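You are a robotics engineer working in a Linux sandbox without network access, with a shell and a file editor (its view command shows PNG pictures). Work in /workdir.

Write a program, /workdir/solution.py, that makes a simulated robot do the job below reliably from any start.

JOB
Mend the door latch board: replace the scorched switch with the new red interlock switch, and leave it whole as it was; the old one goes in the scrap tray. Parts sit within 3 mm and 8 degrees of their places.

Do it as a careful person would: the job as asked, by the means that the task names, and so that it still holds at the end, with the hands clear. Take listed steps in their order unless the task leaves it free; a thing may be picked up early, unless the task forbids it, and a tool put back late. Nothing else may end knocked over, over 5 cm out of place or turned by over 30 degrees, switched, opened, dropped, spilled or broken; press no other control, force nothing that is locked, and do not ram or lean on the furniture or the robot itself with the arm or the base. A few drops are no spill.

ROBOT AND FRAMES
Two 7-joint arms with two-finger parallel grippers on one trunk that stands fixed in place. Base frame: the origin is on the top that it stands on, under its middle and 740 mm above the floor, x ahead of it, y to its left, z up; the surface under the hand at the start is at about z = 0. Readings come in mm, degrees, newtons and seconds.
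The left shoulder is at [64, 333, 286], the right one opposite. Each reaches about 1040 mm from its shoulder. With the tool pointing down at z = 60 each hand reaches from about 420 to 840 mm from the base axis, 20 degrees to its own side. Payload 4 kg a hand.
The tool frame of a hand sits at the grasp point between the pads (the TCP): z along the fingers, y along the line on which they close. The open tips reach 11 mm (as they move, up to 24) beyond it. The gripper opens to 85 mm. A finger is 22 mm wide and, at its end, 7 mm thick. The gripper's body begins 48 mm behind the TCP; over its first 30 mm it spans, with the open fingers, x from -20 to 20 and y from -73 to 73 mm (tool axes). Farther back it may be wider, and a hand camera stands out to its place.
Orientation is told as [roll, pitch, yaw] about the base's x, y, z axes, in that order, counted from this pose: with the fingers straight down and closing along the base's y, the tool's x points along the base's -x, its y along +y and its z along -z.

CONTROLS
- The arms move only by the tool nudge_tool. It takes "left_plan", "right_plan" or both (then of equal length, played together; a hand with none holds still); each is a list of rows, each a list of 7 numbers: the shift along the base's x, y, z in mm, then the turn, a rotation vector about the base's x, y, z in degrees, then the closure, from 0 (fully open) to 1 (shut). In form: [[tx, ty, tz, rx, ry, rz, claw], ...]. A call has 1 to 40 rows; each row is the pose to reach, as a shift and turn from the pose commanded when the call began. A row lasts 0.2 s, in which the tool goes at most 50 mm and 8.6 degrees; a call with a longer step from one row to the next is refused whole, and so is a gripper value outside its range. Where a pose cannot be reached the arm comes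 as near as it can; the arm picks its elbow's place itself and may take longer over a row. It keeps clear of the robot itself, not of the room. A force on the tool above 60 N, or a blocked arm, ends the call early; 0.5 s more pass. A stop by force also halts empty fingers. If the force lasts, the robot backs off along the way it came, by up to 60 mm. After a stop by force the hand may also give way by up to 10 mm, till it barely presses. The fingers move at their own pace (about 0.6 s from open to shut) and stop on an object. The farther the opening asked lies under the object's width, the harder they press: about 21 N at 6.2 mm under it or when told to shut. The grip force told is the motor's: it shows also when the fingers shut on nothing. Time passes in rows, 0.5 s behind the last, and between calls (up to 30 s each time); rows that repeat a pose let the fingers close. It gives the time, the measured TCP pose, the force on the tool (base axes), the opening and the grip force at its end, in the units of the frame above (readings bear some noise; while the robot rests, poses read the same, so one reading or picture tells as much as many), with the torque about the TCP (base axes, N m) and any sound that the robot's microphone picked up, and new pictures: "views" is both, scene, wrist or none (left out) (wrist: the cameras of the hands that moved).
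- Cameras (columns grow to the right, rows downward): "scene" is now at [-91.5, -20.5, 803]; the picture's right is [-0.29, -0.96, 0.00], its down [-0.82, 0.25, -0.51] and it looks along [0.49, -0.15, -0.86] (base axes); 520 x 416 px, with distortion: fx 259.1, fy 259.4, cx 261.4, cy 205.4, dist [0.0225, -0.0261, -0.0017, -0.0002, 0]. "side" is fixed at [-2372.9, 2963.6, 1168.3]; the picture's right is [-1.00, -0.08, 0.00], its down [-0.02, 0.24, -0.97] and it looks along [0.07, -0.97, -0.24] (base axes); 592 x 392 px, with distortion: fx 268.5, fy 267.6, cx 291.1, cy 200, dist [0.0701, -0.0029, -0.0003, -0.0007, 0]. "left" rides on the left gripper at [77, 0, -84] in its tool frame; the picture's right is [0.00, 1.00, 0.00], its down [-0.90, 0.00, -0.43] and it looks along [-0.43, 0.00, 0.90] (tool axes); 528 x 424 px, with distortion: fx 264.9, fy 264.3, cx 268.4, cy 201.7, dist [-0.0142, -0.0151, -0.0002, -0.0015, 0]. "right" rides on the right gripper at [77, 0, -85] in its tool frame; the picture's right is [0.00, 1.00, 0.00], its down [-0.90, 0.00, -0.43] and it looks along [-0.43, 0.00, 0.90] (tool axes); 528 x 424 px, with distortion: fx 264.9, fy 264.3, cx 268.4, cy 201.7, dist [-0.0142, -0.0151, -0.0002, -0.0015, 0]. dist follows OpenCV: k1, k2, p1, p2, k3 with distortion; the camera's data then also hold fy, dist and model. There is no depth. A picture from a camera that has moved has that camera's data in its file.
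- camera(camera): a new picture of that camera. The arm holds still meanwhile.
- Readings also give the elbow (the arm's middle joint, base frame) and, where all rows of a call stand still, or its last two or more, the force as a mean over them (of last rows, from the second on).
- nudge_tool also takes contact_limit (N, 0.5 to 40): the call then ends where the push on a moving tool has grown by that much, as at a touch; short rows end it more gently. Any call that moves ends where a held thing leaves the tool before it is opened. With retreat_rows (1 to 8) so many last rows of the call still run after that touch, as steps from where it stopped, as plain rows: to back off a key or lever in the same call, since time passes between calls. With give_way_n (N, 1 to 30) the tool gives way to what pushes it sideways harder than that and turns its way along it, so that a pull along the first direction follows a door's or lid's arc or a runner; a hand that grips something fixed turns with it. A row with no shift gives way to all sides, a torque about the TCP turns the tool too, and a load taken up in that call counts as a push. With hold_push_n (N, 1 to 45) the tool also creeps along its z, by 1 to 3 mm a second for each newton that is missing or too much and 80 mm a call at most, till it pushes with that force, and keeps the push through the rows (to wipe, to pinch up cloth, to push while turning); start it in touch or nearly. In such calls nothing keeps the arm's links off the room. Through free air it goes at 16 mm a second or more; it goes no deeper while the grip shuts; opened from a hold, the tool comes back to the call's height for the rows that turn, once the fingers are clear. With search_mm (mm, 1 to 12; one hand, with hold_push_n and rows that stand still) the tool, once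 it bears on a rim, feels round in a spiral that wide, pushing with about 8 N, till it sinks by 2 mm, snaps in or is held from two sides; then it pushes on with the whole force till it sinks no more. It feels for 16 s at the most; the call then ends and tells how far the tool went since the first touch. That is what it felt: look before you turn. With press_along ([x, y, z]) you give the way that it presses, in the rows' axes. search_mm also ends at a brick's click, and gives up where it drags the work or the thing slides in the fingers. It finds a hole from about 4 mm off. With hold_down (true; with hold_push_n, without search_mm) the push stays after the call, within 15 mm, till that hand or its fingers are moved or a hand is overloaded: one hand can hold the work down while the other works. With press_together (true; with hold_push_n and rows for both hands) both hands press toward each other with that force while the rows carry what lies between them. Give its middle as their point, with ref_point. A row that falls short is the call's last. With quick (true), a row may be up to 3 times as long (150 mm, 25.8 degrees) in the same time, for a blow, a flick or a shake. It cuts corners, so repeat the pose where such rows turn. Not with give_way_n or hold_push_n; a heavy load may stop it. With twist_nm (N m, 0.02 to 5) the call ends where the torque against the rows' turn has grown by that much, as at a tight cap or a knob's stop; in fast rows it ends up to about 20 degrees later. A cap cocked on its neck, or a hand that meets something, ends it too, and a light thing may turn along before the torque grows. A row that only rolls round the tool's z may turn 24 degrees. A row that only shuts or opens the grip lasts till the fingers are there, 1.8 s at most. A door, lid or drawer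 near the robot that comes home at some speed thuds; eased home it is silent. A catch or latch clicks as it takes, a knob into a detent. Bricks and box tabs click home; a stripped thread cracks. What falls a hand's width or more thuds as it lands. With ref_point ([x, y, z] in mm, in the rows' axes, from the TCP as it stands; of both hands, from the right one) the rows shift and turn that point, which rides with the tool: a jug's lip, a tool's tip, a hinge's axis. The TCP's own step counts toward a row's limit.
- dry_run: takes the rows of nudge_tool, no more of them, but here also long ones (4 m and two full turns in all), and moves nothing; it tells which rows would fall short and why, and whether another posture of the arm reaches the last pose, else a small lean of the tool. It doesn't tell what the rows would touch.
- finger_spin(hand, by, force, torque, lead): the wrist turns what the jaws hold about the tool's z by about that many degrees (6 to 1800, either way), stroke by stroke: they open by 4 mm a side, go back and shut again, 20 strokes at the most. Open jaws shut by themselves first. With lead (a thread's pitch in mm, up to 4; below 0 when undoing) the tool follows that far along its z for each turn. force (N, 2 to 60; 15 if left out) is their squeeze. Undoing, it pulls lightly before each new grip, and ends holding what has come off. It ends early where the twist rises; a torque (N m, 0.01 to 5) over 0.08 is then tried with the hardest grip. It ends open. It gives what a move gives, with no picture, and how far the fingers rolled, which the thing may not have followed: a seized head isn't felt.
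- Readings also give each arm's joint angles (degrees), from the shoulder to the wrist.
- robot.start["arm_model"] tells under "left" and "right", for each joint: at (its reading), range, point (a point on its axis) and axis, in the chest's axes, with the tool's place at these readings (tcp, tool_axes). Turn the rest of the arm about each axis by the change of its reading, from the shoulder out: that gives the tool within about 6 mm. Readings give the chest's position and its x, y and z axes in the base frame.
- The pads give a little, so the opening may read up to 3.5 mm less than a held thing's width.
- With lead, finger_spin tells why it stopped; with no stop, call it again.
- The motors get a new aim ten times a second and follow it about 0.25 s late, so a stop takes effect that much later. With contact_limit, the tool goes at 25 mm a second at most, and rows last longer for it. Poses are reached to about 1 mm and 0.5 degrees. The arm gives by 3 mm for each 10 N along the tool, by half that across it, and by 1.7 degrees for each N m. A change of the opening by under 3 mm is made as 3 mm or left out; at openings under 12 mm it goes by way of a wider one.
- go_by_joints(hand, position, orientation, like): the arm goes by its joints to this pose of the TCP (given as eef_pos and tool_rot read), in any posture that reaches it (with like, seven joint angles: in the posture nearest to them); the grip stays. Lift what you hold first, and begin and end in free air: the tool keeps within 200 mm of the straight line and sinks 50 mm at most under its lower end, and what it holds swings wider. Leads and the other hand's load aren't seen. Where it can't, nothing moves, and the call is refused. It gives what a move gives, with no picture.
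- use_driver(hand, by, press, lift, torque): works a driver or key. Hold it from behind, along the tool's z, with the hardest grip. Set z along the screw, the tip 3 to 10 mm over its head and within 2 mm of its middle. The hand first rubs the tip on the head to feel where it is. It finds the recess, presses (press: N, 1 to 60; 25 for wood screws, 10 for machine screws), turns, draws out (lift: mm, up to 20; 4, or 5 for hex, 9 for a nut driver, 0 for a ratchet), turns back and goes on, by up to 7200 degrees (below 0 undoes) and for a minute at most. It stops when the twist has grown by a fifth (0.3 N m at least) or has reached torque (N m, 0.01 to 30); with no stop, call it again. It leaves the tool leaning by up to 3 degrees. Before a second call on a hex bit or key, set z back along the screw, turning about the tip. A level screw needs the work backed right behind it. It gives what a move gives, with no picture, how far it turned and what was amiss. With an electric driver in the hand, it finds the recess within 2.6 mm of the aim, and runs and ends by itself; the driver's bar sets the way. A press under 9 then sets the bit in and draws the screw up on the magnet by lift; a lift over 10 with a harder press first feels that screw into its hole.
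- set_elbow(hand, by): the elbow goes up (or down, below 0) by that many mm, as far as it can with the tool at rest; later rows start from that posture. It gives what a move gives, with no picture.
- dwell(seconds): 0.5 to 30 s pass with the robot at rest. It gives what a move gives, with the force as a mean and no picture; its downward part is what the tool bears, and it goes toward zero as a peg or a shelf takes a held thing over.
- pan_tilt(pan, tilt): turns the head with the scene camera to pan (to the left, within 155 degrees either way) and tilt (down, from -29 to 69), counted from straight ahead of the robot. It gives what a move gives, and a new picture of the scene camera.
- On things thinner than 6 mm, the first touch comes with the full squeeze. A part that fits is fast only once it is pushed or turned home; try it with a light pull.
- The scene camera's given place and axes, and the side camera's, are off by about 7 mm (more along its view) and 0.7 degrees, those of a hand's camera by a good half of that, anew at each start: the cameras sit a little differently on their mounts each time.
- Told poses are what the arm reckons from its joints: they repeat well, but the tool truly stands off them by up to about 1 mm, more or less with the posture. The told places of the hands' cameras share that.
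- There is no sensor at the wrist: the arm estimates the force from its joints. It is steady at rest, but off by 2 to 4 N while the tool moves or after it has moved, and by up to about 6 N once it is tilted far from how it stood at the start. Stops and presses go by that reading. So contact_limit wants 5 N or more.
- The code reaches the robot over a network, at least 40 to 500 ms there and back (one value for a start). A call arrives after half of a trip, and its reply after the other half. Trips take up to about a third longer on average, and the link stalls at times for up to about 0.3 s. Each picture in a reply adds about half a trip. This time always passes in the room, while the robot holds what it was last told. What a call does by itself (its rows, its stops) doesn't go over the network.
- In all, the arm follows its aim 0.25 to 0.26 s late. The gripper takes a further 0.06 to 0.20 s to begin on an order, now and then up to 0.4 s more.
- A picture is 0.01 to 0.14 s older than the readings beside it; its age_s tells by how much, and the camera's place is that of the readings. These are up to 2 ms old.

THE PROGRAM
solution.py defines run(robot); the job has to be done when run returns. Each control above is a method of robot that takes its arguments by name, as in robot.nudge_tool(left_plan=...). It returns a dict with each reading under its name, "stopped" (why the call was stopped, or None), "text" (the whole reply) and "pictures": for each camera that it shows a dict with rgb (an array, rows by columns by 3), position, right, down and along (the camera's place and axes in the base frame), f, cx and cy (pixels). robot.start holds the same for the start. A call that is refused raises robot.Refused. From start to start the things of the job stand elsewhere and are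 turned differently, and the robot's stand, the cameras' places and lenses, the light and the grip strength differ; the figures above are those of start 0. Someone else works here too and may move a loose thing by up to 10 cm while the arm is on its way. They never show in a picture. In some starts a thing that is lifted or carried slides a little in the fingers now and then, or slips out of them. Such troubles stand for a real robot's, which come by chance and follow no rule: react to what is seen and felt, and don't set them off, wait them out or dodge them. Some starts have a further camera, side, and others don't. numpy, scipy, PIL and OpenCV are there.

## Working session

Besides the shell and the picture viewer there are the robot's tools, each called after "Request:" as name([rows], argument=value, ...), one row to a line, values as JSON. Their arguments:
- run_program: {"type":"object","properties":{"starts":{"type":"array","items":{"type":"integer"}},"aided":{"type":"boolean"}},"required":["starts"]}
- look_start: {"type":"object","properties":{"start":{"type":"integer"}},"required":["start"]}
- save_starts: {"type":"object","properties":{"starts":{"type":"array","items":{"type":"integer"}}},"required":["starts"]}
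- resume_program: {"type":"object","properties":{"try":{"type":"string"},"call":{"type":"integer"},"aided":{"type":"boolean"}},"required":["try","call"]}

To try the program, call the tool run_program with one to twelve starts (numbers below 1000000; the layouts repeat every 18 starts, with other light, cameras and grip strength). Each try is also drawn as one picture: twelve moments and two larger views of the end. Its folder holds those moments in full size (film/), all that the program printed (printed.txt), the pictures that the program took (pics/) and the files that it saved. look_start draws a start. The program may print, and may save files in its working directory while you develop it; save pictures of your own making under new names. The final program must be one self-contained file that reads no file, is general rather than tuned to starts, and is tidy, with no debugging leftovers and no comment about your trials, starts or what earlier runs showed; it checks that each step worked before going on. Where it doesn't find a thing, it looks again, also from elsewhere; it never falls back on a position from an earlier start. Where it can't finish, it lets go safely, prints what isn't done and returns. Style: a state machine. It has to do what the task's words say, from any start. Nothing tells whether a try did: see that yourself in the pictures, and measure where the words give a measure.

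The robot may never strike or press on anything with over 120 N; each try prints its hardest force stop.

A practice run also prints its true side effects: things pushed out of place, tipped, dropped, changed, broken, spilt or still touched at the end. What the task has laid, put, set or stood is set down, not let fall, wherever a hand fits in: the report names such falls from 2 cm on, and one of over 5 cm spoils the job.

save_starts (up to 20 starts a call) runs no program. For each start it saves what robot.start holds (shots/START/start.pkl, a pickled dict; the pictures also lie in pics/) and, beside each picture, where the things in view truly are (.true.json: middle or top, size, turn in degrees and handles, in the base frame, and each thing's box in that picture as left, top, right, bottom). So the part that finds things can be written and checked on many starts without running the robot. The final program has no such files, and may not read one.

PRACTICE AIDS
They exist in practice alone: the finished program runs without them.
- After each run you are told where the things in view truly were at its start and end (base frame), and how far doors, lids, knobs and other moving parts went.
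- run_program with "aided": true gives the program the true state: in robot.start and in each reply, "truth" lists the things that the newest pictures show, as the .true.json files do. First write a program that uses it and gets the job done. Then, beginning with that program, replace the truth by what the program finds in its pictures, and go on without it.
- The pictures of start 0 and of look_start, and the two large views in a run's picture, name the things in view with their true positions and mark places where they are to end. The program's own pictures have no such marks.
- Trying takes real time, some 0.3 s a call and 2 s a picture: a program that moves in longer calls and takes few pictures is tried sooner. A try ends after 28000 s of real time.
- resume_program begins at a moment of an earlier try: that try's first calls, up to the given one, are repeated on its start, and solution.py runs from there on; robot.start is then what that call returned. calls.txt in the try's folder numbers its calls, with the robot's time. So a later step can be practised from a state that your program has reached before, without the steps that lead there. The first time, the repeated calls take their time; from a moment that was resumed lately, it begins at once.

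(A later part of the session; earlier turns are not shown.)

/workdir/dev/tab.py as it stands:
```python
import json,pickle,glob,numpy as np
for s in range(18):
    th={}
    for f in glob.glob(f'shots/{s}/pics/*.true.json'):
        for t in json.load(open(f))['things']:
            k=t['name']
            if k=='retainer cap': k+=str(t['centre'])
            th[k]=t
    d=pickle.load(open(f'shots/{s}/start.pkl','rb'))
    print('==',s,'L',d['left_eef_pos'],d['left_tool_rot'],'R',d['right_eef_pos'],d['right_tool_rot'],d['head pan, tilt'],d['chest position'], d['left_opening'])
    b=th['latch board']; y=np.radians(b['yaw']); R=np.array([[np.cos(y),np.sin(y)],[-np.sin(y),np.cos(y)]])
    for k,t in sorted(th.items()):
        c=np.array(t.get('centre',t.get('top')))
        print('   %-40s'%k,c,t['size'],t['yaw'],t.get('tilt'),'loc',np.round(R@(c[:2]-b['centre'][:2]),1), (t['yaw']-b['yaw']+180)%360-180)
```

View /workdir/view/m_scene0.png

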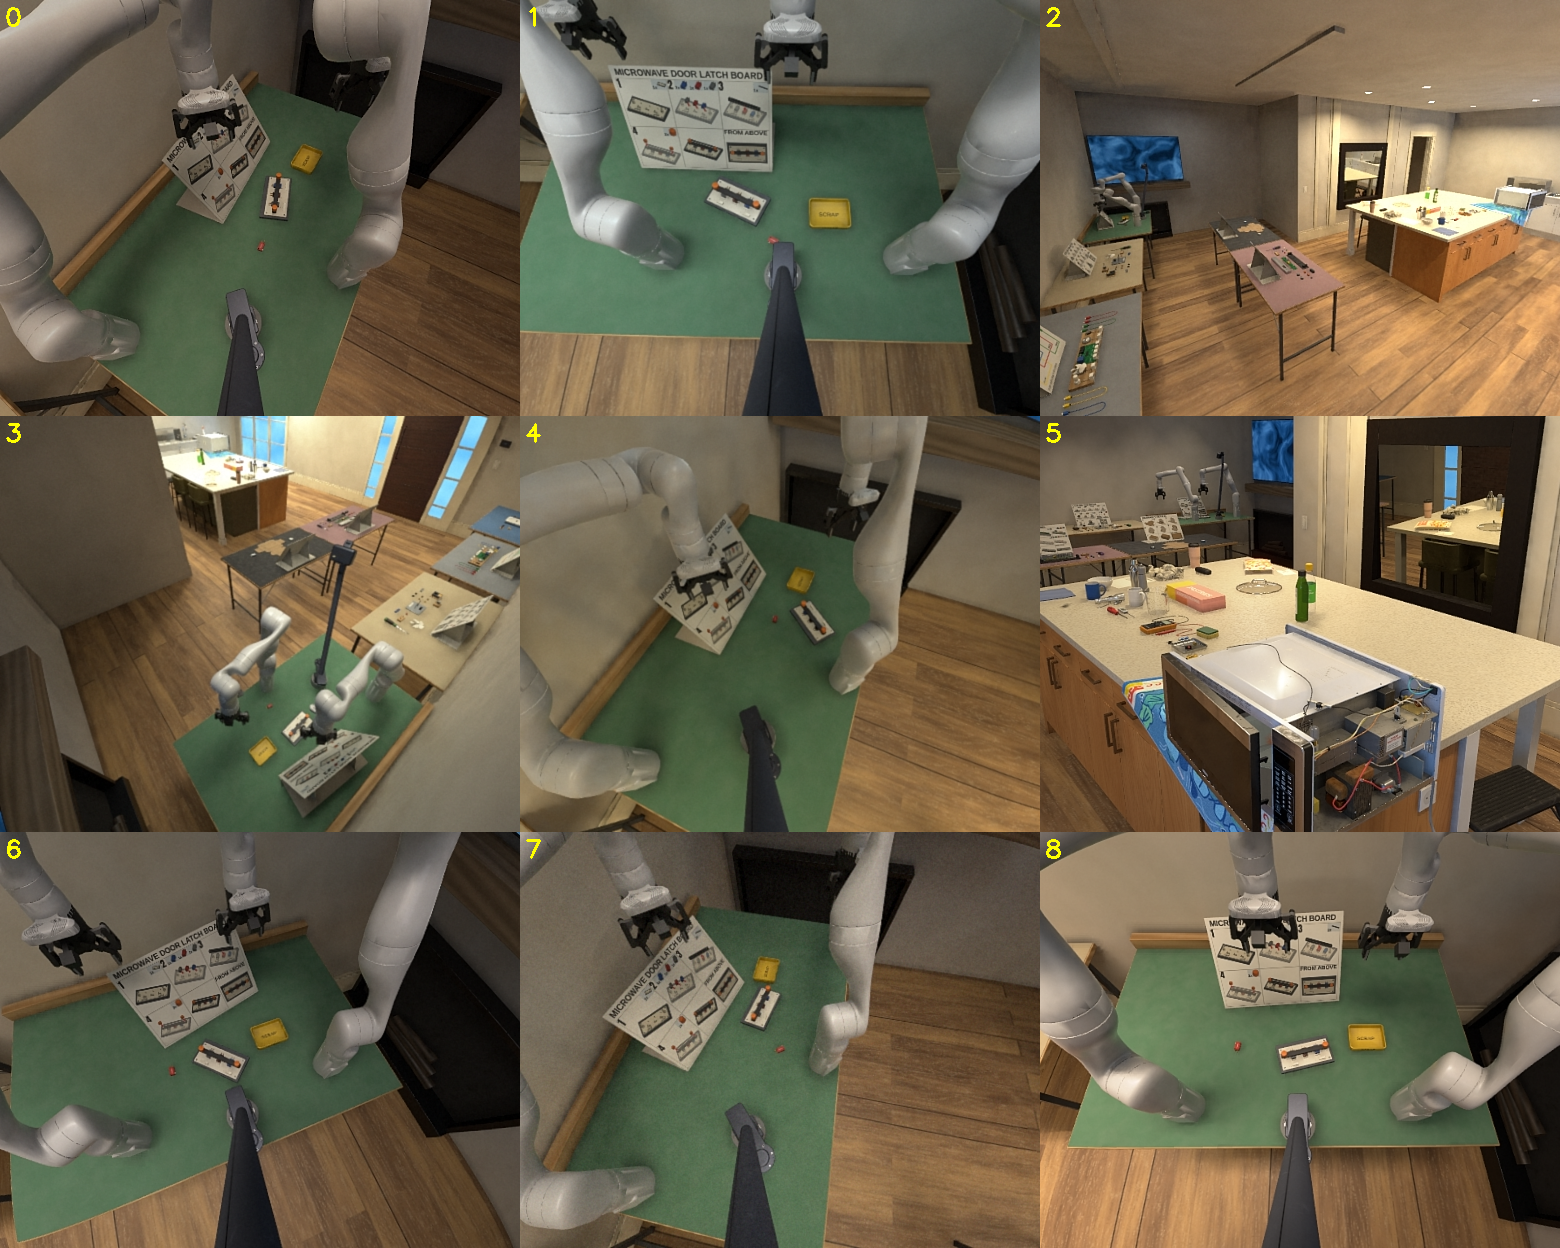

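View /workdir/view/m_scene1.png

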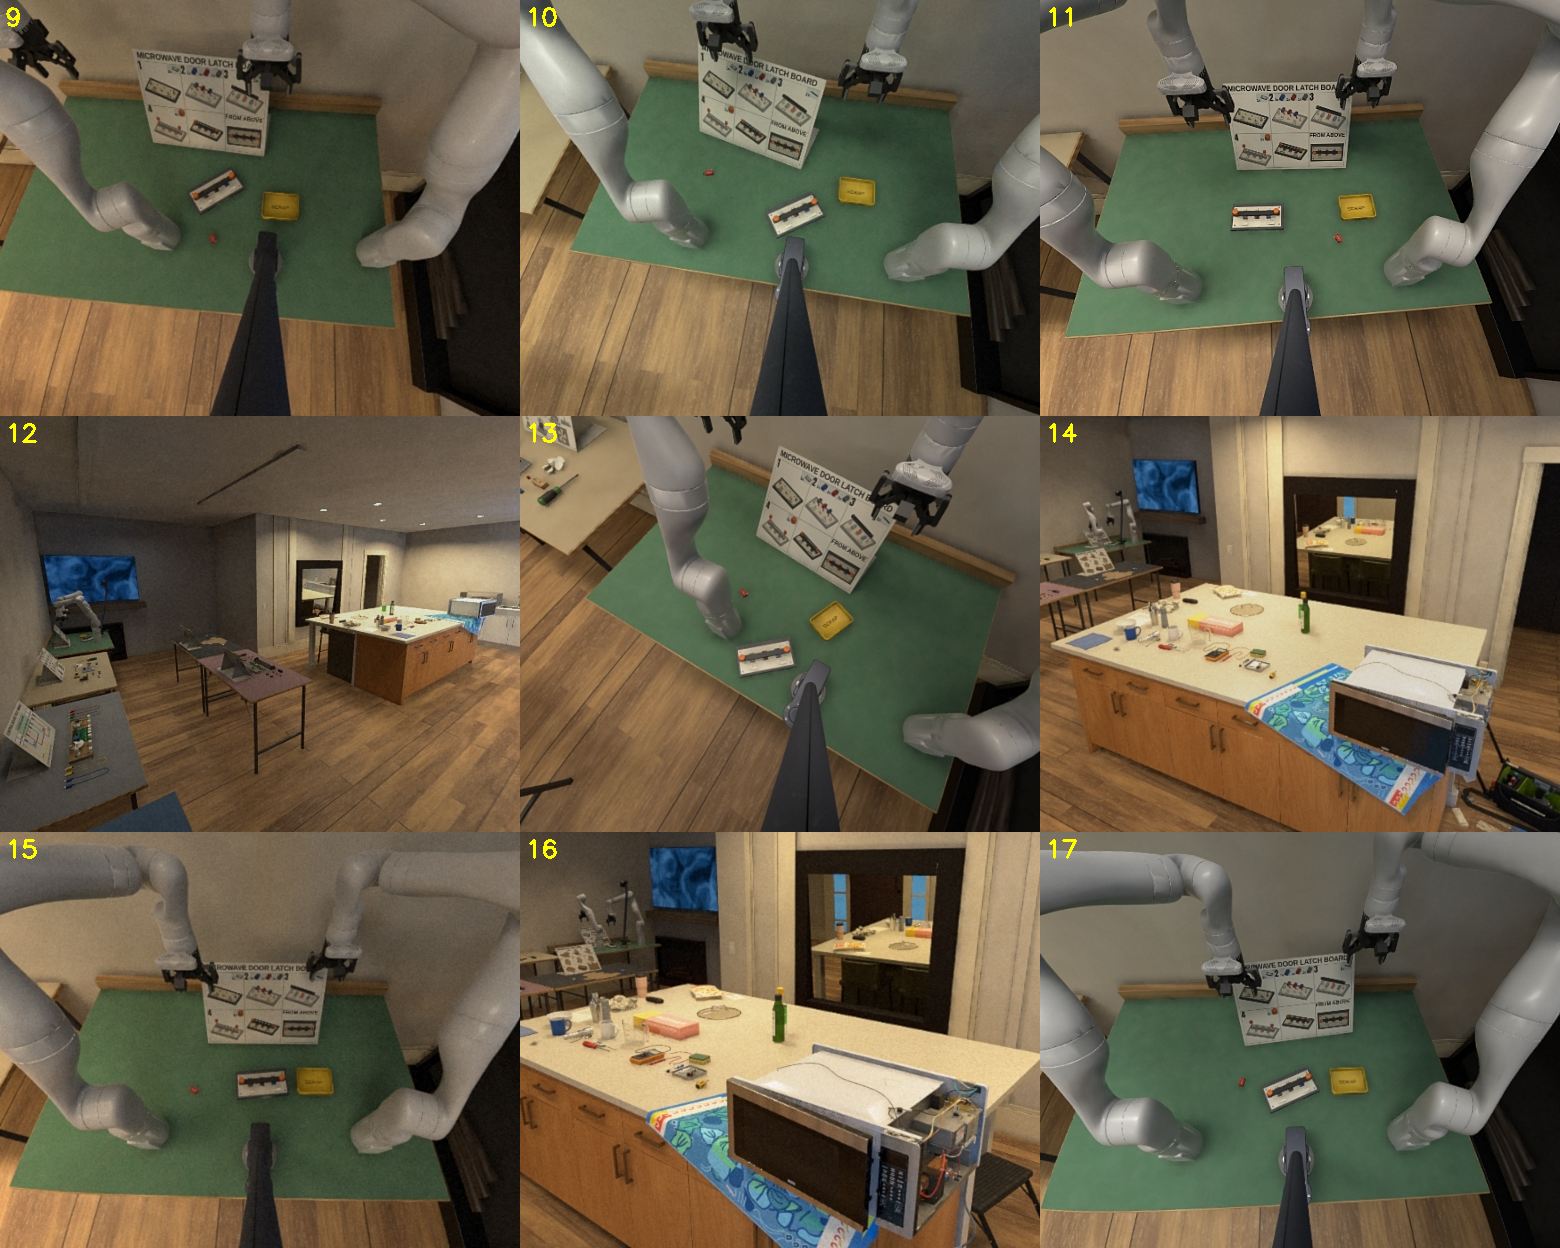

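```bash
cd /workdir && sed -i "s/d\['head pan, tilt'\]/d.get('head pan, tilt')/; s/d\['chest position'\]/d.get('chest position')/" dev/tab.py && python3 dev/tab.py | grep -v "scrap   \|keeper\|retainer" | cut -c1-170
```

```text
== 0 L [374.8, -36.5, 349.6] [0.0, 0.0, 0.0] R [411.8, -431.4, 335.8] [0.1, 0.1, 0.0] [-16.6, 59.4] [0.1, 0.1, 285.9] 85.3
   blue sensing switch                      [ 417. -230.   24.] [19.0, 36.0, 10.0] -24.0 0 loc [41.8  4.4] 0.0
   grey monitor switch                      [ 344. -198.   24.] [19.0, 36.0, 10.0] -24.0 0 loc [-37.9   3.9] 0.0
   latch board                              [ 377. -217.   24.] [180.0, 100.0, 48.0] -24.0 0 loc [0. 0.] 0.0
   leaflet                                  [551. -71. 133.] [420.0, 193.0, 265.0] -40.0 0 loc [ 99.6 204.1] -16.0
   red interlock switch                     [ 213. -115.    5.] [19.0, 36.0, 10.0] -129.0 0 loc [-191.3   26.5] -105.0
   scorched switch                          [ 380. -214.   24.] [19.0, 36.0, 10.0] -24.0 0 loc [1.5 4. ] 0.0
   scrap tray                               [ 511. -387.   12.] [120.0, 90.0, 24.0] -45.0 0 loc [ 191.6 -100.8] -21.0
== 1 L [521.4, 473.6, 266.5] [0.0, 0.0, 0.0] R [376.0, -7.3, 338.6] [0.0, 0.0, 0.0] [1.3, 68.9] [0.1, -0.1, 285.9] 85.1
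   blue sensing switch                      [213. 103.  24.] [19.0, 36.0, 10.0] -115.0 0 loc [42.2  4.2] 0.0
   grey monitor switch                      [246. 176.  24.] [19.0, 36.0, 10.0] -115.0 0 loc [-37.9   3.3] 0.0
   latch board                              [227. 143.  24.] [180.0, 100.0, 48.0] -115.0 0 loc [0. 0.] 0.0
   leaflet                                  [428. 249. 133.] [420.0, 193.0, 265.0] -91.0 0 loc [-181.   137.4] 24.0
   red interlock switch                     [99. 27.  5.] [19.0, 36.0, 10.0] 154.0 0 loc [159.2 -67. ] -91.0
   scorched switch                          [230. 140.  24.] [19.0, 36.0, 10.0] -115.0 0 loc [1.5 4. ] 0.0
   scrap tray                               [ 187. -135.   12.] [120.0, 90.0, 24.0] -90.0 0 loc [268.9  81.2] 25.0
== 2 L [469.6, 273.2, 267.3] [0.0, 0.0, -0.1] R [447.3, -108.1, 322.5] [0.0, 0.0, -0.1] None [0.1, 0.1, 285.9] 85.2
   blue sensing switch                      [238.  12.  24.] [19.0, 36.0, 10.0] -114.0 0 loc [40.9  4. ] 0.0
   grey monitor switch                      [270.  85.  24.] [19.0, 36.0, 10.0] -114.0 0 loc [-38.8   3.5] 0.0
   latch board                              [251.  51.  24.] [180.0, 100.0, 48.0] -114.0 0 loc [0. 0.] 0.0
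   leaflet                                  [477.  53. 133.] [420.0, 193.0, 265.0] -81.0 0 loc [-93.7 205.6] 33.0
   scorched switch                          [254.  48.  24.] [19.0, 36.0, 10.0] -114.0 0 loc [1.5 4. ] 0.0
   scrap tray                               [ 237. -185.   12.] [120.0, 90.0, 24.0] -90.0 0 loc [221.3  83.2] 24.0
== 3 L [451.7, -87.4, 302.1] [0.0, 0.0, 0.0] R [420.4, -450.2, 312.9] [-0.1, 0.0, 0.1] None [0.0, 0.2, 285.8] 85.2
   blue sensing switch                      [ 335. -155.   24.] [19.0, 36.0, 10.0] -41.0 0 loc [41.4  4.2] 0.0
   grey monitor switch                      [ 274. -103.   24.] [19.0, 36.0, 10.0] -41.0 0 loc [-38.7   3.4] 0.0
   latch board                              [ 301. -131.   24.] [180.0, 100.0, 48.0] -41.0 0 loc [0. 0.] 0.0
   leaflet                                  [490.  -5. 133.] [420.0, 193.0, 265.0] -53.0 0 loc [ 60.  219.1] -12.0
   scorched switch                          [ 305. -129.   24.] [19.0, 36.0, 10.0] -41.0 0 loc [1.7 4.1] 0.0
   scrap tray                               [ 440. -317.   12.] [120.0, 90.0, 24.0] -45.0 0 loc [226.9 -49.2] -4.0
== 4 L [375.9, -9.9, 276.9] [0.0, 0.0, 0.0] R [467.9, -496.4, 269.3] [0.0, 0.0, 0.0] [-23.9, 58.5] [-0.2, -0.0, 285.8] 85.1
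   blue sensing switch                      [ 346. -329.   24.] [19.0, 36.0, 10.0] 7.0 0 loc [41.8  3.9] 0.0
   grey monitor switch                      [ 266. -338.   24.] [19.0, 36.0, 10.0] 7.0 0 loc [-38.7   4.8] 0.0
   latch board                              [ 305. -338.   24.] [180.0, 100.0, 48.0] 7.0 0 loc [0. 0.] 0.0
   leaflet                                  [529. -47. 133.] [420.0, 193.0, 265.0] -45.0 0 loc [257.8 261.5] -52.0
   red interlock switch                     [ 371. -205.    5.] [19.0, 36.0, 10.0] 54.0 0 loc [ 81.7 124. ] 47.0
   scorched switch                          [ 306. -333.   24.] [19.0, 36.0, 10.0] 7.0 0 loc [1.6 4.8] 0.0
   scrap tray                               [ 511. -387.   12.] [120.0, 90.0, 24.0] -45.0 0 loc [198.5 -73.7] -52.0
== 5 L [500.1, 600.3, 265.3] [0.1, 0.0, -0.1] R [376.3, 7.7, 300.5] [0.0, 0.0, 0.0] None [-0.1, 0.1, 286.0] 85.2
   blue sensing switch                      [211.  79.  24.] [19.0, 36.0, 10.0] -105.0 0 loc [40.2  4.6] 0.0
   grey monitor switch                      [231. 156.  24.] [19.0, 36.0, 10.0] -105.0 0 loc [-39.4   3.9] 0.0
   latch board                              [217. 119.  24.] [180.0, 100.0, 48.0] -105.0 0 loc [0. 0.] 0.0
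   leaflet                                  [442. 168. 133.] [420.0, 193.0, 265.0] -78.0 0 loc [-105.6  204.7] 27.0
   red interlock switch                     [241. 350.   5.] [19.0, 36.0, 10.0] -170.0 0 loc [-229.3  -36.6] -65.0
   scorched switch                          [221. 117.  24.] [19.0, 36.0, 10.0] -105.0 0 loc [0.9 4.4] 0.0
   scrap tray                               [ 187. -135.   12.] [120.0, 90.0, 24.0] -90.0 0 loc [253.1  36.8] 15.0
== 6 L [413.4, 200.6, 350.5] [-0.1, 0.0, 0.0] R [425.1, -176.5, 304.1] [0.0, 0.0, 0.0] [-21.5, 65.4] [-0.1, -0.1, 285.8] 85.3
   grey monitor switch                      [237.  36.  24.] [19.0, 36.0, 10.0] -135.0 0 loc [-38.2   4.2] 0.0
   latch board                              [207.  12.  24.] [180.0, 100.0, 48.0] -135.0 0 loc [0. 0.] 0.0
   leaflet                                  [472.  10. 133.] [420.0, 193.0, 265.0] -75.0 0 loc [-186.   188.8] 60.0
   red interlock switch                     [234. 179.   5.] [19.0, 36.0, 10.0] -96.0 0 loc [-137.2  -99. ] 39.0
   scorched switch                          [209.   8.  24.] [19.0, 36.0, 10.0] -135.0 0 loc [1.4 4.2] 0.0
   scrap tray                               [ 237. -185.   12.] [120.0, 90.0, 24.0] -90.0 0 loc [118.1 160.5] 45.0
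== 7 L [453.7, -73.3, 350.6] [0.0, 0.0, 0.1] R [424.8, -646.1, 284.1] [-0.1, -0.1, 0.1] [-34.0, 63.5] [0.1, 0.0, 286.0] 85.3
   blue sensing switch                      [ 392. -303.   24.] [19.0, 36.0, 10.0] -56.0 0 loc [40.8  5. ] 0.0
   grey monitor switch                      [ 347. -237.   24.] [19.0, 36.0, 10.0] -56.0 0 loc [-39.1   4.6] 0.0
   latch board                              [ 365. -272.   24.] [180.0, 100.0, 48.0] -56.0 0 loc [0. 0.] 0.0
   leaflet                                  [481. -50. 133.] [420.0, 193.0, 265.0] -57.0 0 loc [-119.2  220.3] -1.0
   red interlock switch                     [ 180. -230.    5.] [19.0, 36.0, 10.0] -8.0 0 loc [-138.3 -129.9] 48.0
   scorched switch                          [ 369. -270.   24.] [19.0, 36.0, 10.0] -56.0 0 loc [0.6 4.4] 0.0
   scrap tray                               [ 511. -387.   12.] [120.0, 90.0, 24.0] -45.0 0 loc [177.   56.7] 11.0
== 8 L [369.5, 71.7, 340.4] [0.0, 0.0, 0.0] R [399.4, -228.0, 283.8] [-0.1, 0.0, -0.1] [-1.4, 64.5] [0.2, -0.1, 285.9] 85.3
   blue sensing switch                      [243. -62.  24.] [19.0, 36.0, 10.0] -76.0 0 loc [41.   3.2] 0.0
   grey monitor switch                      [225.  16.  24.] [19.0, 36.0, 10.0] -76.0 0 loc [-39.1   4.6] 0.0
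   latch board                              [230. -23.  24.] [180.0, 100.0, 48.0] -76.0 0 loc [0. 0.] 0.0
   leaflet                                  [523.  63. 133.] [420.0, 193.0, 265.0] -86.0 0 loc [-12.6 305.1] -10.0
   red interlock switch                     [256. 206.   5.] [19.0, 36.0, 10.0] 81.0 0 loc [-215.9   80.6] 157.0
   scorched switch                          [234. -23.  24.] [19.0, 36.0, 10.0] -76.0 0 loc [1.  3.9] 0.0
   scrap tray                               [ 287. -235.   12.] [120.0, 90.0, 24.0] -90.0 0 loc [219.5   4. ] -14.0
== 9 L [434.5, 614.1, 278.0] [0.0, 0.0, -0.1] R [375.6, 23.8, 320.9] [0.0, 0.0, 0.0] [4.9, 69.7] [0.1, 0.1, 285.8] 85.2
   blue sensing switch                      [260. 160.  24.] [19.0, 36.0, 10.0] -52.0 0 loc [41.7  3. ] 0.0
   grey monitor switch                      [212. 224.  24.] [19.0, 36.0, 10.0] -52.0 0 loc [-38.3   4.6] 0.0
   latch board                              [232. 191.  24.] [180.0, 100.0, 48.0] -52.0 0 loc [0. 0.] 0.0
   leaflet                                  [491. 239. 133.] [420.0, 193.0, 265.0] -94.0 0 loc [121.6 233.6] -42.0
   red interlock switch                     [ 65. 176.   5.] [19.0, 36.0, 10.0] -77.0 0 loc [ -91.  -140.8] -25.0
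   scorched switch                          [236. 192.  24.] [19.0, 36.0, 10.0] -52.0 0 loc [1.7 3.8] 0.0
   scrap tray                               [187. -35.  12.] [120.0, 90.0, 24.0] -90.0 0 loc [ 150.4 -174.6] -38.0
== 10 L [487.6, 241.4, 309.7] [-0.1, 0.0, 0.3] R [442.8, -123.6, 273.3] [0.1, 0.2, -0.2] [8.8, 68.8] [-0.0, -0.1, 285.8] 85.1
   latch board                              [176.  13.  24.] [180.0, 100.0, 48.0] -56.0 0 loc [0. 0.] 0.0
   leaflet                                  [497. 194. 133.] [420.0, 193.0, 265.0] -105.0 0 loc [ 29.4 367.3] -49.0
   red interlock switch                     [286. 343.   5.] [19.0, 36.0, 10.0] 18.0 0 loc [-212.1  275.7] 74.0
   scrap tray                               [ 287. -185.   12.] [120.0, 90.0, 24.0] -90.0 0 loc [226.2 -18.7] -34.0
== 11 L [417.8, 192.1, 317.9] [0.0, 0.0, 0.0] R [494.4, -226.1, 278.2] [0.0, -0.1, -0.1] [-4.6, 63.1] [-0.1, -0.1, 285.7] 85.1
   blue sensing switch                      [283.  72.  24.] [19.0, 36.0, 10.0] -93.0 0 loc [41.8  5.2] 0.0
   grey monitor switch                      [286. 152.  24.] [19.0, 36.0, 10.0] -93.0 0 loc [-38.3   4. ] 0.0
   latch board                              [280. 114.  24.] [180.0, 100.0, 48.0] -93.0 0 loc [0. 0.] 0.0
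   leaflet                                  [571. -21. 133.] [420.0, 193.0, 265.0] -93.0 0 loc [119.6 297.7] 0.0
   red interlock switch                     [ 176. -156.    5.] [19.0, 36.0, 10.0] 117.0 0 loc [275.1 -89.7] -150.0
   scorched switch                          [285. 112.  24.] [19.0, 36.0, 10.0] -93.0 0 loc [1.7 5.1] 0.0
   scrap tray                               [ 287. -235.   12.] [120.0, 90.0, 24.0] -90.0 0 loc [348.2  25.3] 3.0
== 12 L [455.5, 296.0, 284.9] [0.0, 0.0, -0.1] R [447.7, -103.1, 309.3] [0.0, 0.0, 0.0] None [0.2, -0.1, 285.9] 85.2
   latch board                              [185.  98.  24.] [180.0, 100.0, 48.0] -131.0 0 loc [0. 0.] 0.0
   leaflet                                  [497. 130. 133.] [420.0, 193.0, 265.0] -87.0 0 loc [-228.8  214.5] 44.0
   red interlock switch                     [230. -58.   5.] [19.0, 36.0, 10.0] -152.0 0 loc [ 88.2 136.3] -21.0
   scrap tray                               [ 237. -185.   12.] [120.0, 90.0, 24.0] -90.0 0 loc [179.5 224.9] 41.0
== 13 L [429.4, 514.5, 345.7] [0.1, 0.0, 0.0] R [376.1, 10.7, 341.9] [0.0, 0.0, 0.0] [30.4, 68.8] [0.0, 0.1, 285.5] 85.3
   latch board                              [ 28. 164.  24.] [180.0, 100.0, 48.0] -49.0 0 loc [0. 0.] 0.0
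   leaflet                                  [487. 220. 133.] [420.0, 193.0, 265.0] -97.0 0 loc [258.9 383.2] -48.0
   red interlock switch                     [187. 351.   5.] [19.0, 36.0, 10.0] -26.0 0 loc [-36.8 242.7] 23.0
   scrap tray                               [238.  36.  12.] [120.0, 90.0, 24.0] -23.0 0 loc [234.4  74.5] 26.0
== 14 L [441.1, 128.2, 262.8] [0.0, 0.0, -0.1] R [484.4, -246.9, 277.0] [0.1, -0.1, -0.1] None [0.0, -0.2, 285.9] 85.1
   blue sensing switch                      [249. -62.  24.] [19.0, 36.0, 10.0] -92.0 0 loc [40.9  4.4] 0.0
   grey monitor switch                      [251.  18.  24.] [19.0, 36.0, 10.0] -92.0 0 loc [-39.2   3.6] 0.0
   latch board                              [246. -21.  24.] [180.0, 100.0, 48.0] -92.0 0 loc [0. 0.] 0.0
   leaflet                                  [470.  78. 133.] [420.0, 193.0, 265.0] -80.0 0 loc [-106.8  220.4] 12.0
   scorched switch                          [250. -22.  24.] [19.0, 36.0, 10.0] -92.0 0 loc [0.9 4. ] 0.0
   scrap tray                               [ 287. -235.   12.] [120.0, 90.0, 24.0] -90.0 0 loc [212.4  48.4] 2.0
== 15 L [413.4, 200.6, 272.1] [0.0, -0.1, -0.1] R [502.9, -206.1, 241.2] [0.0, 0.0, -0.1] [1.1, 57.6] [0.1, 0.1, 285.8] 85.3
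   blue sensing switch                      [236. -43.  24.] [19.0, 36.0, 10.0] -83.0 0 loc [40.8  4.1] 0.0
   grey monitor switch                      [227.  36.  24.] [19.0, 36.0, 10.0] -83.0 0 loc [-38.7   4.8] 0.0
   latch board                              [227.  -3.  24.] [180.0, 100.0, 48.0] -83.0 0 loc [0. 0.] 0.0
   leaflet                                  [486.  -3. 133.] [420.0, 193.0, 265.0] -89.0 0 loc [ 31.6 257.1] -6.0
   red interlock switch                     [201. 232.   5.] [19.0, 36.0, 10.0] -25.0 0 loc [-236.4    2.8] 58.0
   scorched switch                          [232.  -3.  24.] [19.0, 36.0, 10.0] -83.0 0 loc [0.6 5. ] 0.0
   scrap tray                               [ 237. -185.   12.] [120.0, 90.0, 24.0] -90.0 0 loc [181.9 -12.3] -7.0
== 16 L [478.3, 258.6, 346.9] [0.0, -0.1, 0.0] R [440.4, -131.7, 265.5] [0.0, 0.0, 0.0] None [0.1, -0.1, 285.8] 85.3
   blue sensing switch                      [263.  39.  24.] [19.0, 36.0, 10.0] -16.0 0 loc [41.6  3.6] 0.0
   latch board                              [222.  47.  24.] [180.0, 100.0, 48.0] -16.0 0 loc [0. 0.] 0.0
   leaflet                                  [475. 138. 133.] [420.0, 193.0, 265.0] -79.0 0 loc [218.1 157.2] -63.0
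   scrap tray                               [ 237. -185.   12.] [120.0, 90.0, 24.0] -90.0 0 loc [  78.4 -218.9] -74.0
== 17 L [432.3, 156.2, 254.2] [0.0, 0.1, 0.0] R [494.1, -224.4, 311.9] [0.0, -0.1, 0.0] [-2.0, 57.1] [0.1, -0.2, 285.7] 85.0
   latch board                              [219.  16.  24.] [180.0, 100.0, 48.0] -68.0 0 loc [0. 0.] 0.0
   leaflet                                  [516. -16. 133.] [420.0, 193.0, 265.0] -84.0 0 loc [140.9 263.4] -16.0
   red interlock switch                     [248. 183.   5.] [19.0, 36.0, 10.0] 78.0 0 loc [-144.    89.4] 146.0
   scrap tray                               [ 237. -185.   12.] [120.0, 90.0, 24.0] -90.0 0 loc [193.1 -58.6] -22.0
```

View /workdir/view/m_left0.png

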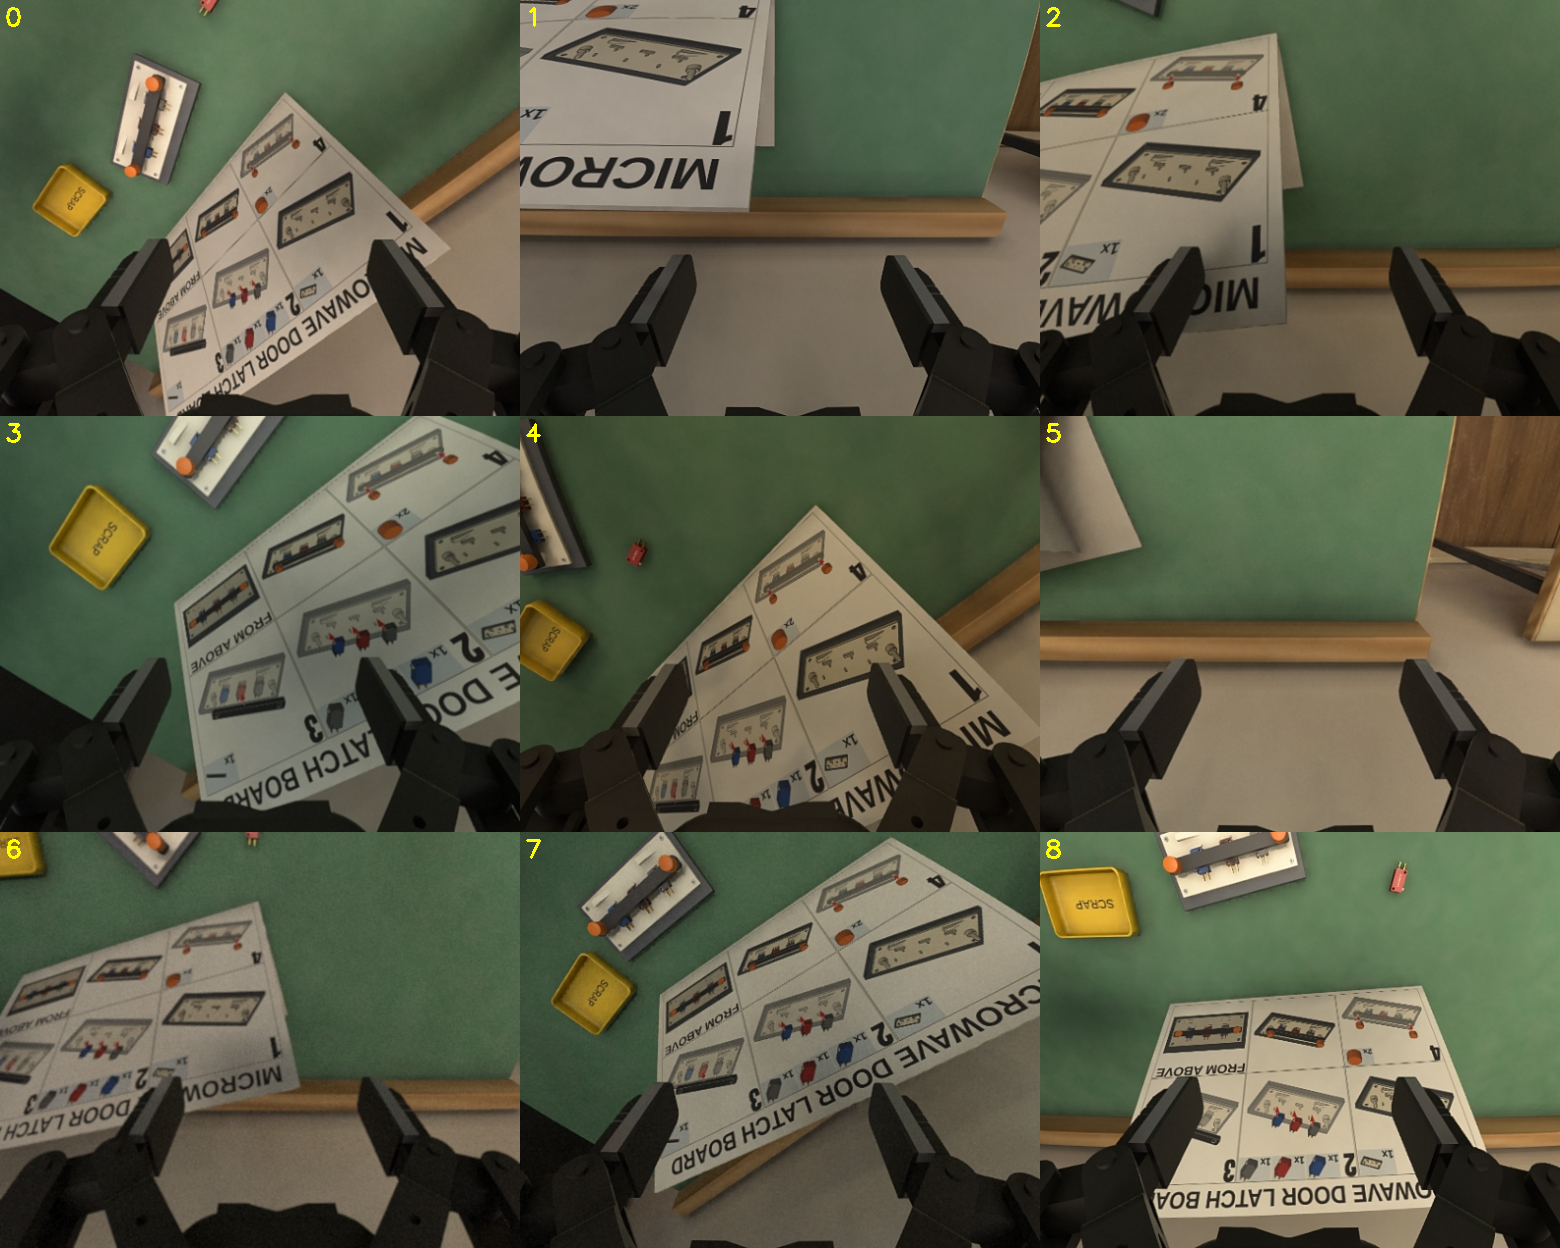

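View /workdir/view/m_right0.png

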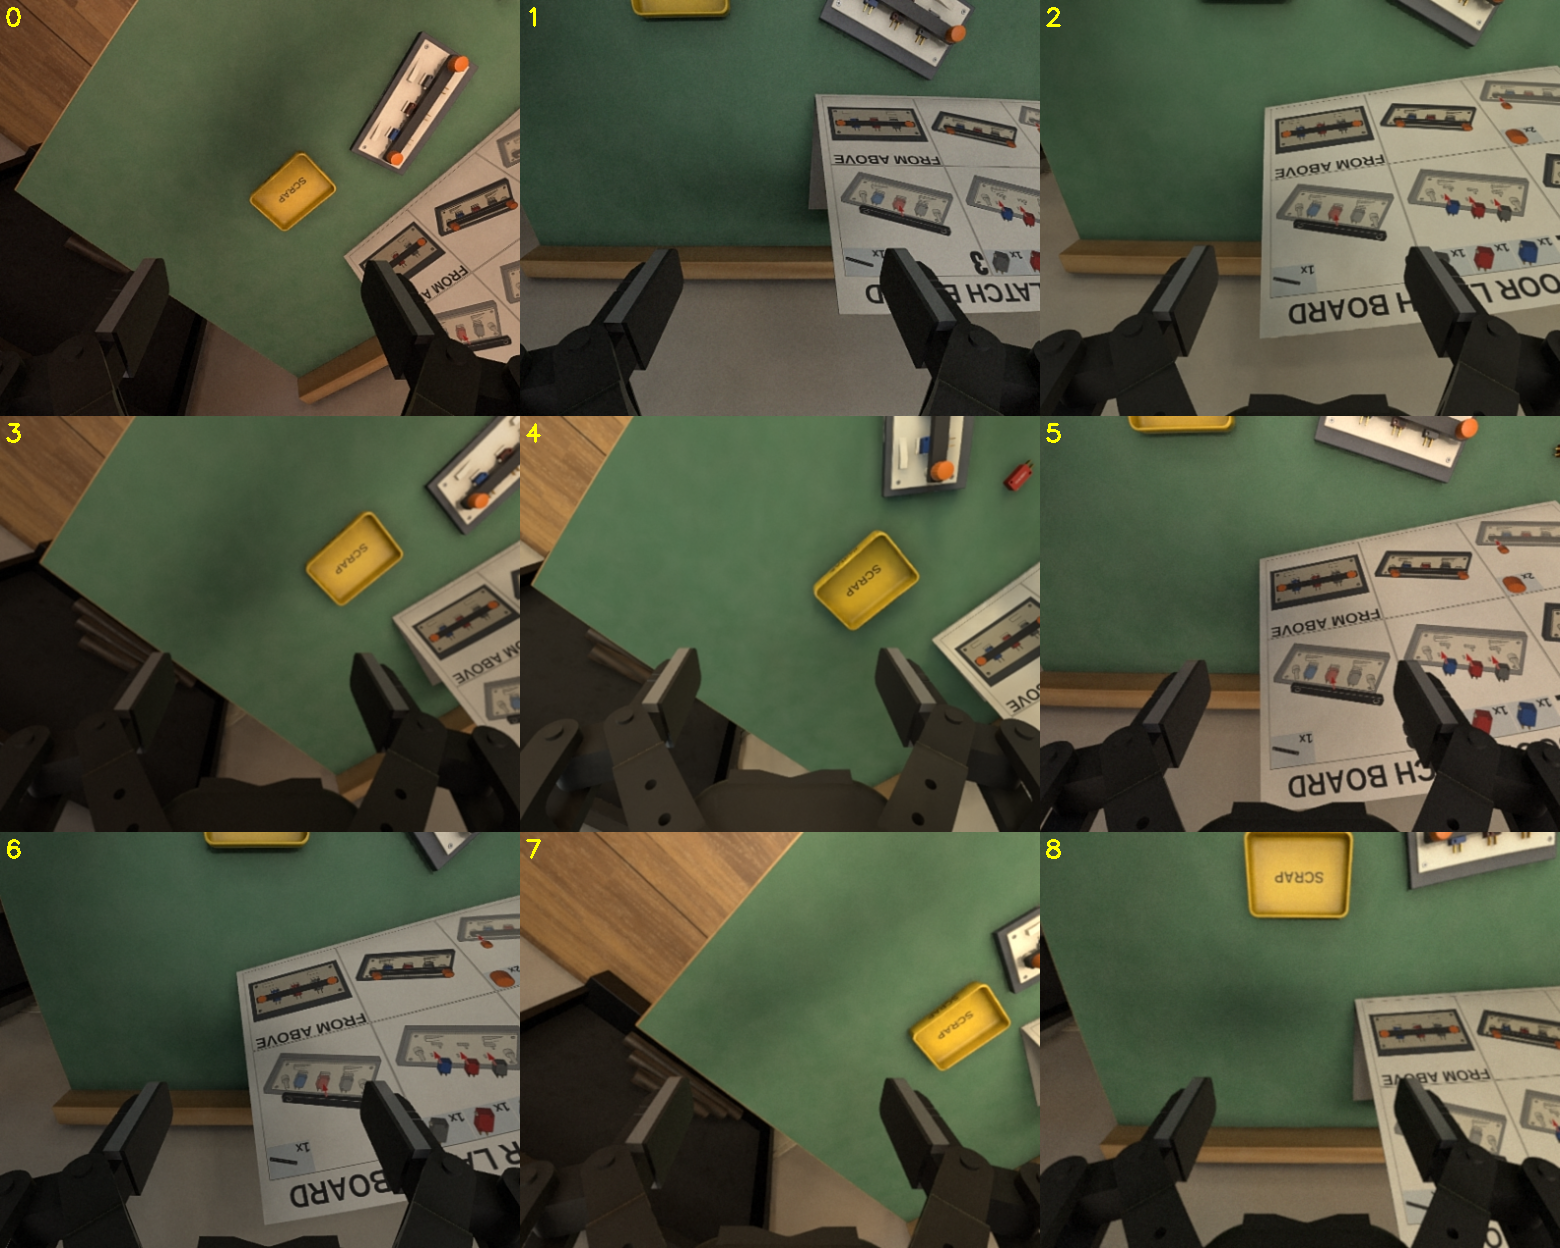

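```bash
cd /workdir && cat > dev/lib0.py <<'E'
import numpy as np, pickle, cv2
from scipy.spatial.transform import Rotation as Rot
R0=np.diag([-1.,1,-1])
def rpy2R(r): return Rot.from_euler('xyz',r,degrees=True).as_matrix()@R0
def R2rpy(R): return Rot.from_matrix(R@R0).as_euler('xyz',degrees=True)
def down(yaw,tilt=0,roll=0):
    return Rot.from_euler('xyz',[roll,tilt,yaw],degrees=True).as_matrix()@R0
class Bot:
    def __init__(s,robot):
        s.r=robot; s.last=dict(robot.start); s.claw={'left':0,'right':0}; s.n=0; s.log=[]
    def pose(s,h): return np.array(s.last[h+'_eef_pos']),rpy2R(s.last[h+'_tool_rot'])
    def upd(s,rep):
        s.last.update(rep); return rep
    def move(s,h,p=None,R=None,claw=None,step=45,rstep=8,extra=0,verbose=True,**kw):
        p0,R1=s.pose(h)
        p=p0 if p is None else np.array(p,float); R=R1 if R is None else R
        if claw is not None: s.claw[h]=claw
        d=p-p0; rv=Rot.from_matrix(R@R1.T).as_rotvec(degrees=True)
        n=int(max(1,np.ceil(np.linalg.norm(d)/step),np.ceil(np.linalg.norm(rv)/rstep)))
        rows=[[*(d*i/n),*(rv*i/n),s.claw[h]] for i in range(1,n+1)]
        rows+= [rows[-1]]*extra
        rep=s.upd(s.r.nudge_tool(**{h+'_plan':[[float(x) for x in r] for r in rows]},**kw))
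        if verbose: print('move',h,np.round(p,1),'->',rep[h+'_eef_pos'],rep[h+'_tool_rot'],'F',rep[h+'_contact_force'],'M',rep[h+'_moment'],'op',rep[h+'_opening'],rep[h+'_gripper_force'],rep['stopped'],'t',rep['time'])
        return rep
    def shot(s,h,name):
        rep=s.r.camera(camera=h)
        pic=rep['pictures'][h]
        pickle.dump({'pic':pic,'rep':{k:v for k,v in s.last.items() if k not in('pictures',)},'truth':rep.get('truth')},open(f'{name}.pkl','wb'))
        return rep
    def look(s,h,target,dist,yaw,tilt):
        "put camera at dist from target with the tool at yaw/tilt"
        R=down(yaw,tilt)
        cam=np.array(target)-dist*R@np.array([-0.43,0,0.903])
        return s.move(h,cam-R@np.array([77,0,-84.5]),R)
E
cat dev/lib0.py > solution.py; cat >> solution.py <<'E'
def run(robot):
    b=Bot(robot)
    print(robot.start.get('truth'))
    h='right'
    r=b.move(h,[330,-330,330],down(0)); print(r['text']); print(r.keys())
    b.move(h,[330,-200,330],down(50))
    r=b.shot(h,'a0'); print(r['text']); print(r.keys())
    b.move(h,[400,-230,230],down(50,-25)); b.shot(h,'a1')
    b.move(h,[377,-217,200],down(66))
    B=np.array([377,-217,30.])
    b.look(h,B,190,66,0); b.shot(h,'b0')
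    b.look(h,B,150,66,0); b.shot(h,'b1')
    b.look(h,B,150,66,-20); b.shot(h,'b2')
    b.look(h,B,190,66,0)
    b.look(h,B,170,-24,0); b.shot(h,'b3')
    b.look(h,B,170,-24,25); b.shot(h,'b4')
    b.move(h,[300,-200,200],down(0))
    S=np.array([213,-115,5.])
    b.look(h,S,140,51,0); b.shot(h,'s0')
    b.look(h,S,140,90,0); b.shot(h,'s1')
    b.look(h,S,140,0,0); b.shot(h,'s2')
E
```

```text
(no output)
```

Request:
run_program(starts=[0], aided=true)

```text
start 0: the program ran to its end; ended at 26 s after 24 calls; force stops 0; side effects: none; picture: runs/002_start0/film.png
truly, at the start (base frame, mm): latch board middle [377.0, -217.0, 24.0], turned -24.0 degrees; grey monitor switch middle [344.0, -198.0, 24.0], turned -24.0 degrees; red interlock switch middle [213.0, -115.0, 5.0], turned -129.0 degrees; blue sensing switch middle [417.0, -230.0, 24.0], turned -24.0 degrees; keeper bar middle [377.0, -217.0, 34.0], turned -24.0 degrees; retainer cap middle [315.0, -190.0, 47.0], turned -24.0 degrees; retainer cap middle [439.0, -245.0, 47.0], turned -24.0 degrees; scorched switch middle [380.0, -214.0, 24.0], turned -24.0 degrees; scrap top [511.0, -387.0, 4.0], turned -45.0 degrees; leaflet middle [551.0, -71.0, 133.0], turned -40.0 degrees; scrap tray middle [511.0, -387.0, 12.0], turned -45.0 degrees
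truly, at the end (base frame, mm): latch board middle [377.0, -217.0, 24.0], turned -24.0 degrees; grey monitor switch middle [344.0, -198.0, 24.0], turned -24.0 degrees; red interlock switch middle [213.0, -115.0, 5.0], turned -129.0 degrees; blue sensing switch middle [417.0, -230.0, 24.0], turned -24.0 degrees; keeper bar middle [377.0, -217.0, 34.0], turned -24.0 degrees; retainer cap middle [315.0, -190.0, 47.0], turned -24.0 degrees; retainer cap middle [439.0, -245.0, 47.0], turned -24.0 degrees; scorched switch middle [380.0, -214.0, 24.0], turned -24.0 degrees; scrap top [511.0, -387.0, 4.0], turned -45.0 degrees; leaflet middle [551.0, -71.0, 133.0], turned -40.0 degrees; scrap tray middle [511.0, -387.0, 12.0], turned -45.0 degrees
z of: [60.0, -350.0]
chest position: [0.1, 0.1, 285.9]
chest axes: [[1.0, 0.0, 0.0], [0.0, 1.0, 0.0], [0.0, 0.0, 1.0]]
head pan, tilt: [-16.6, 59.4]
dict_keys(['stopped', 'text', 'time', 'left_eef_pos', 'left_tool_rot', 'left_contact_force', 'left_moment', 'left_opening', 'left_gripper_force', 'left_joint angles', 'left_elbow', 'right_eef_pos', 'right_tool_rot', 'right_contact_force', 'right_moment', 'right_opening', 'right_gripper_force', 'right_joint angles', 'right_elbow', "right joints allow a turn about the tool's z of", 'chest position', 'chest axes', 'head pan, tilt', 'truth', 'pictures'])
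move right [ 330. -200.  330.] -> [329.8, -200.3, 329.6] [-0.2, 0.2, 50.0] F [0.4, -1.2, 0.3] M [0.1, 0.01, 0.14] op 85.3 0.0 None t 3.5
taken
dict_keys(['stopped', 'text', 'taken', 'truth', 'pictures'])
move right [ 400. -230.  230.] -> [399.7, -229.7, 229.8] [0.3, -25.2, 49.8] F [-0.1, 0.6, 2.4] M [-0.22, 0.12, 0.19] op 85.3 0.2 None t 5.3
move right [ 377. -217.  200.] -> [377.6, -217.3, 199.8] [-0.2, 0.3, 66.2] F [-0.1, 0.7, 1.3] M [-0.06, -0.06, 0.17] op 85.3 0.1 None t 6.8
move right [ 375.1 -221.3  117.1] -> [375.1, -221.9, 117.4] [0.2, -0.1, 66.2] F [0.9, -0.3, 0.2] M [-0.03, 0.24, 0.21] op 85.3 0.1 None t 7.7
move right [ 382.1 -205.6   81. ] -> [381.7, -205.7, 80.9] [0.1, -0.1, 65.6] F [-0.9, 0.2, 0.4] M [-0.07, -0.11, 0.1] op 85.3 0.0 None t 8.6
move right [ 374.7 -222.2   82.2] -> [374.6, -221.1, 82.5] [-0.2, -20.0, 66.0] F [-0.5, 1.0, 1.0] M [-0.23, 0.07, 0.0] op 85.3 0.0 None t 10.1
move right [ 375.1 -221.3  117.1] -> [375.8, -221.5, 117.0] [0.0, -0.2, 65.8] F [0.5, -1.2, 0.7] M [0.06, 0.19, 0.08] op 85.3 0.0 None t 11.7
move right [ 380.6 -218.6   99. ] -> [380.5, -219.1, 99.0] [0.2, 0.0, -23.7] F [1.4, -0.7, 0.6] M [0.04, 0.34, 0.04] op 85.3 0.1 None t 14.8
move right [ 406.9 -230.3   90.9] -> [406.9, -230.4, 91.4] [0.0, 25.3, -23.7] F [1.2, -1.3, -1.0] M [0.08, 0.21, 0.1] op 85.3 0.1 None t 17.1
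move right [ 300. -200.  200.] -> [299.2, -199.8, 199.3] [0.2, -0.3, -0.5] F [1.0, -1.4, 0.4] M [0.24, 0.24, 0.03] op 85.3 0.0 None t 19.0
move right [ 223.6 -101.9   46.9] -> [223.9, -101.6, 47.1] [-0.4, 0.3, 51.5] F [0.1, -0.4, -0.9] M [0.1, -0.04, 0.13] op 85.3 0.0 None t 21.1
move right [213.  -98.2  46.9] -> [214.2, -98.3, 47.2] [0.3, -0.3, 89.9] F [0.4, -0.9, 0.1] M [0.12, 0.02, -0.03] op 85.3 0.1 None t 22.9
move right [ 229.8 -115.    46.9] -> [228.9, -115.2, 46.5] [-0.3, 0.1, -0.5] F [1.5, -0.4, -0.2] M [-0.02, 0.32, 0.1] op 85.3 0.1 None t 25.9
```

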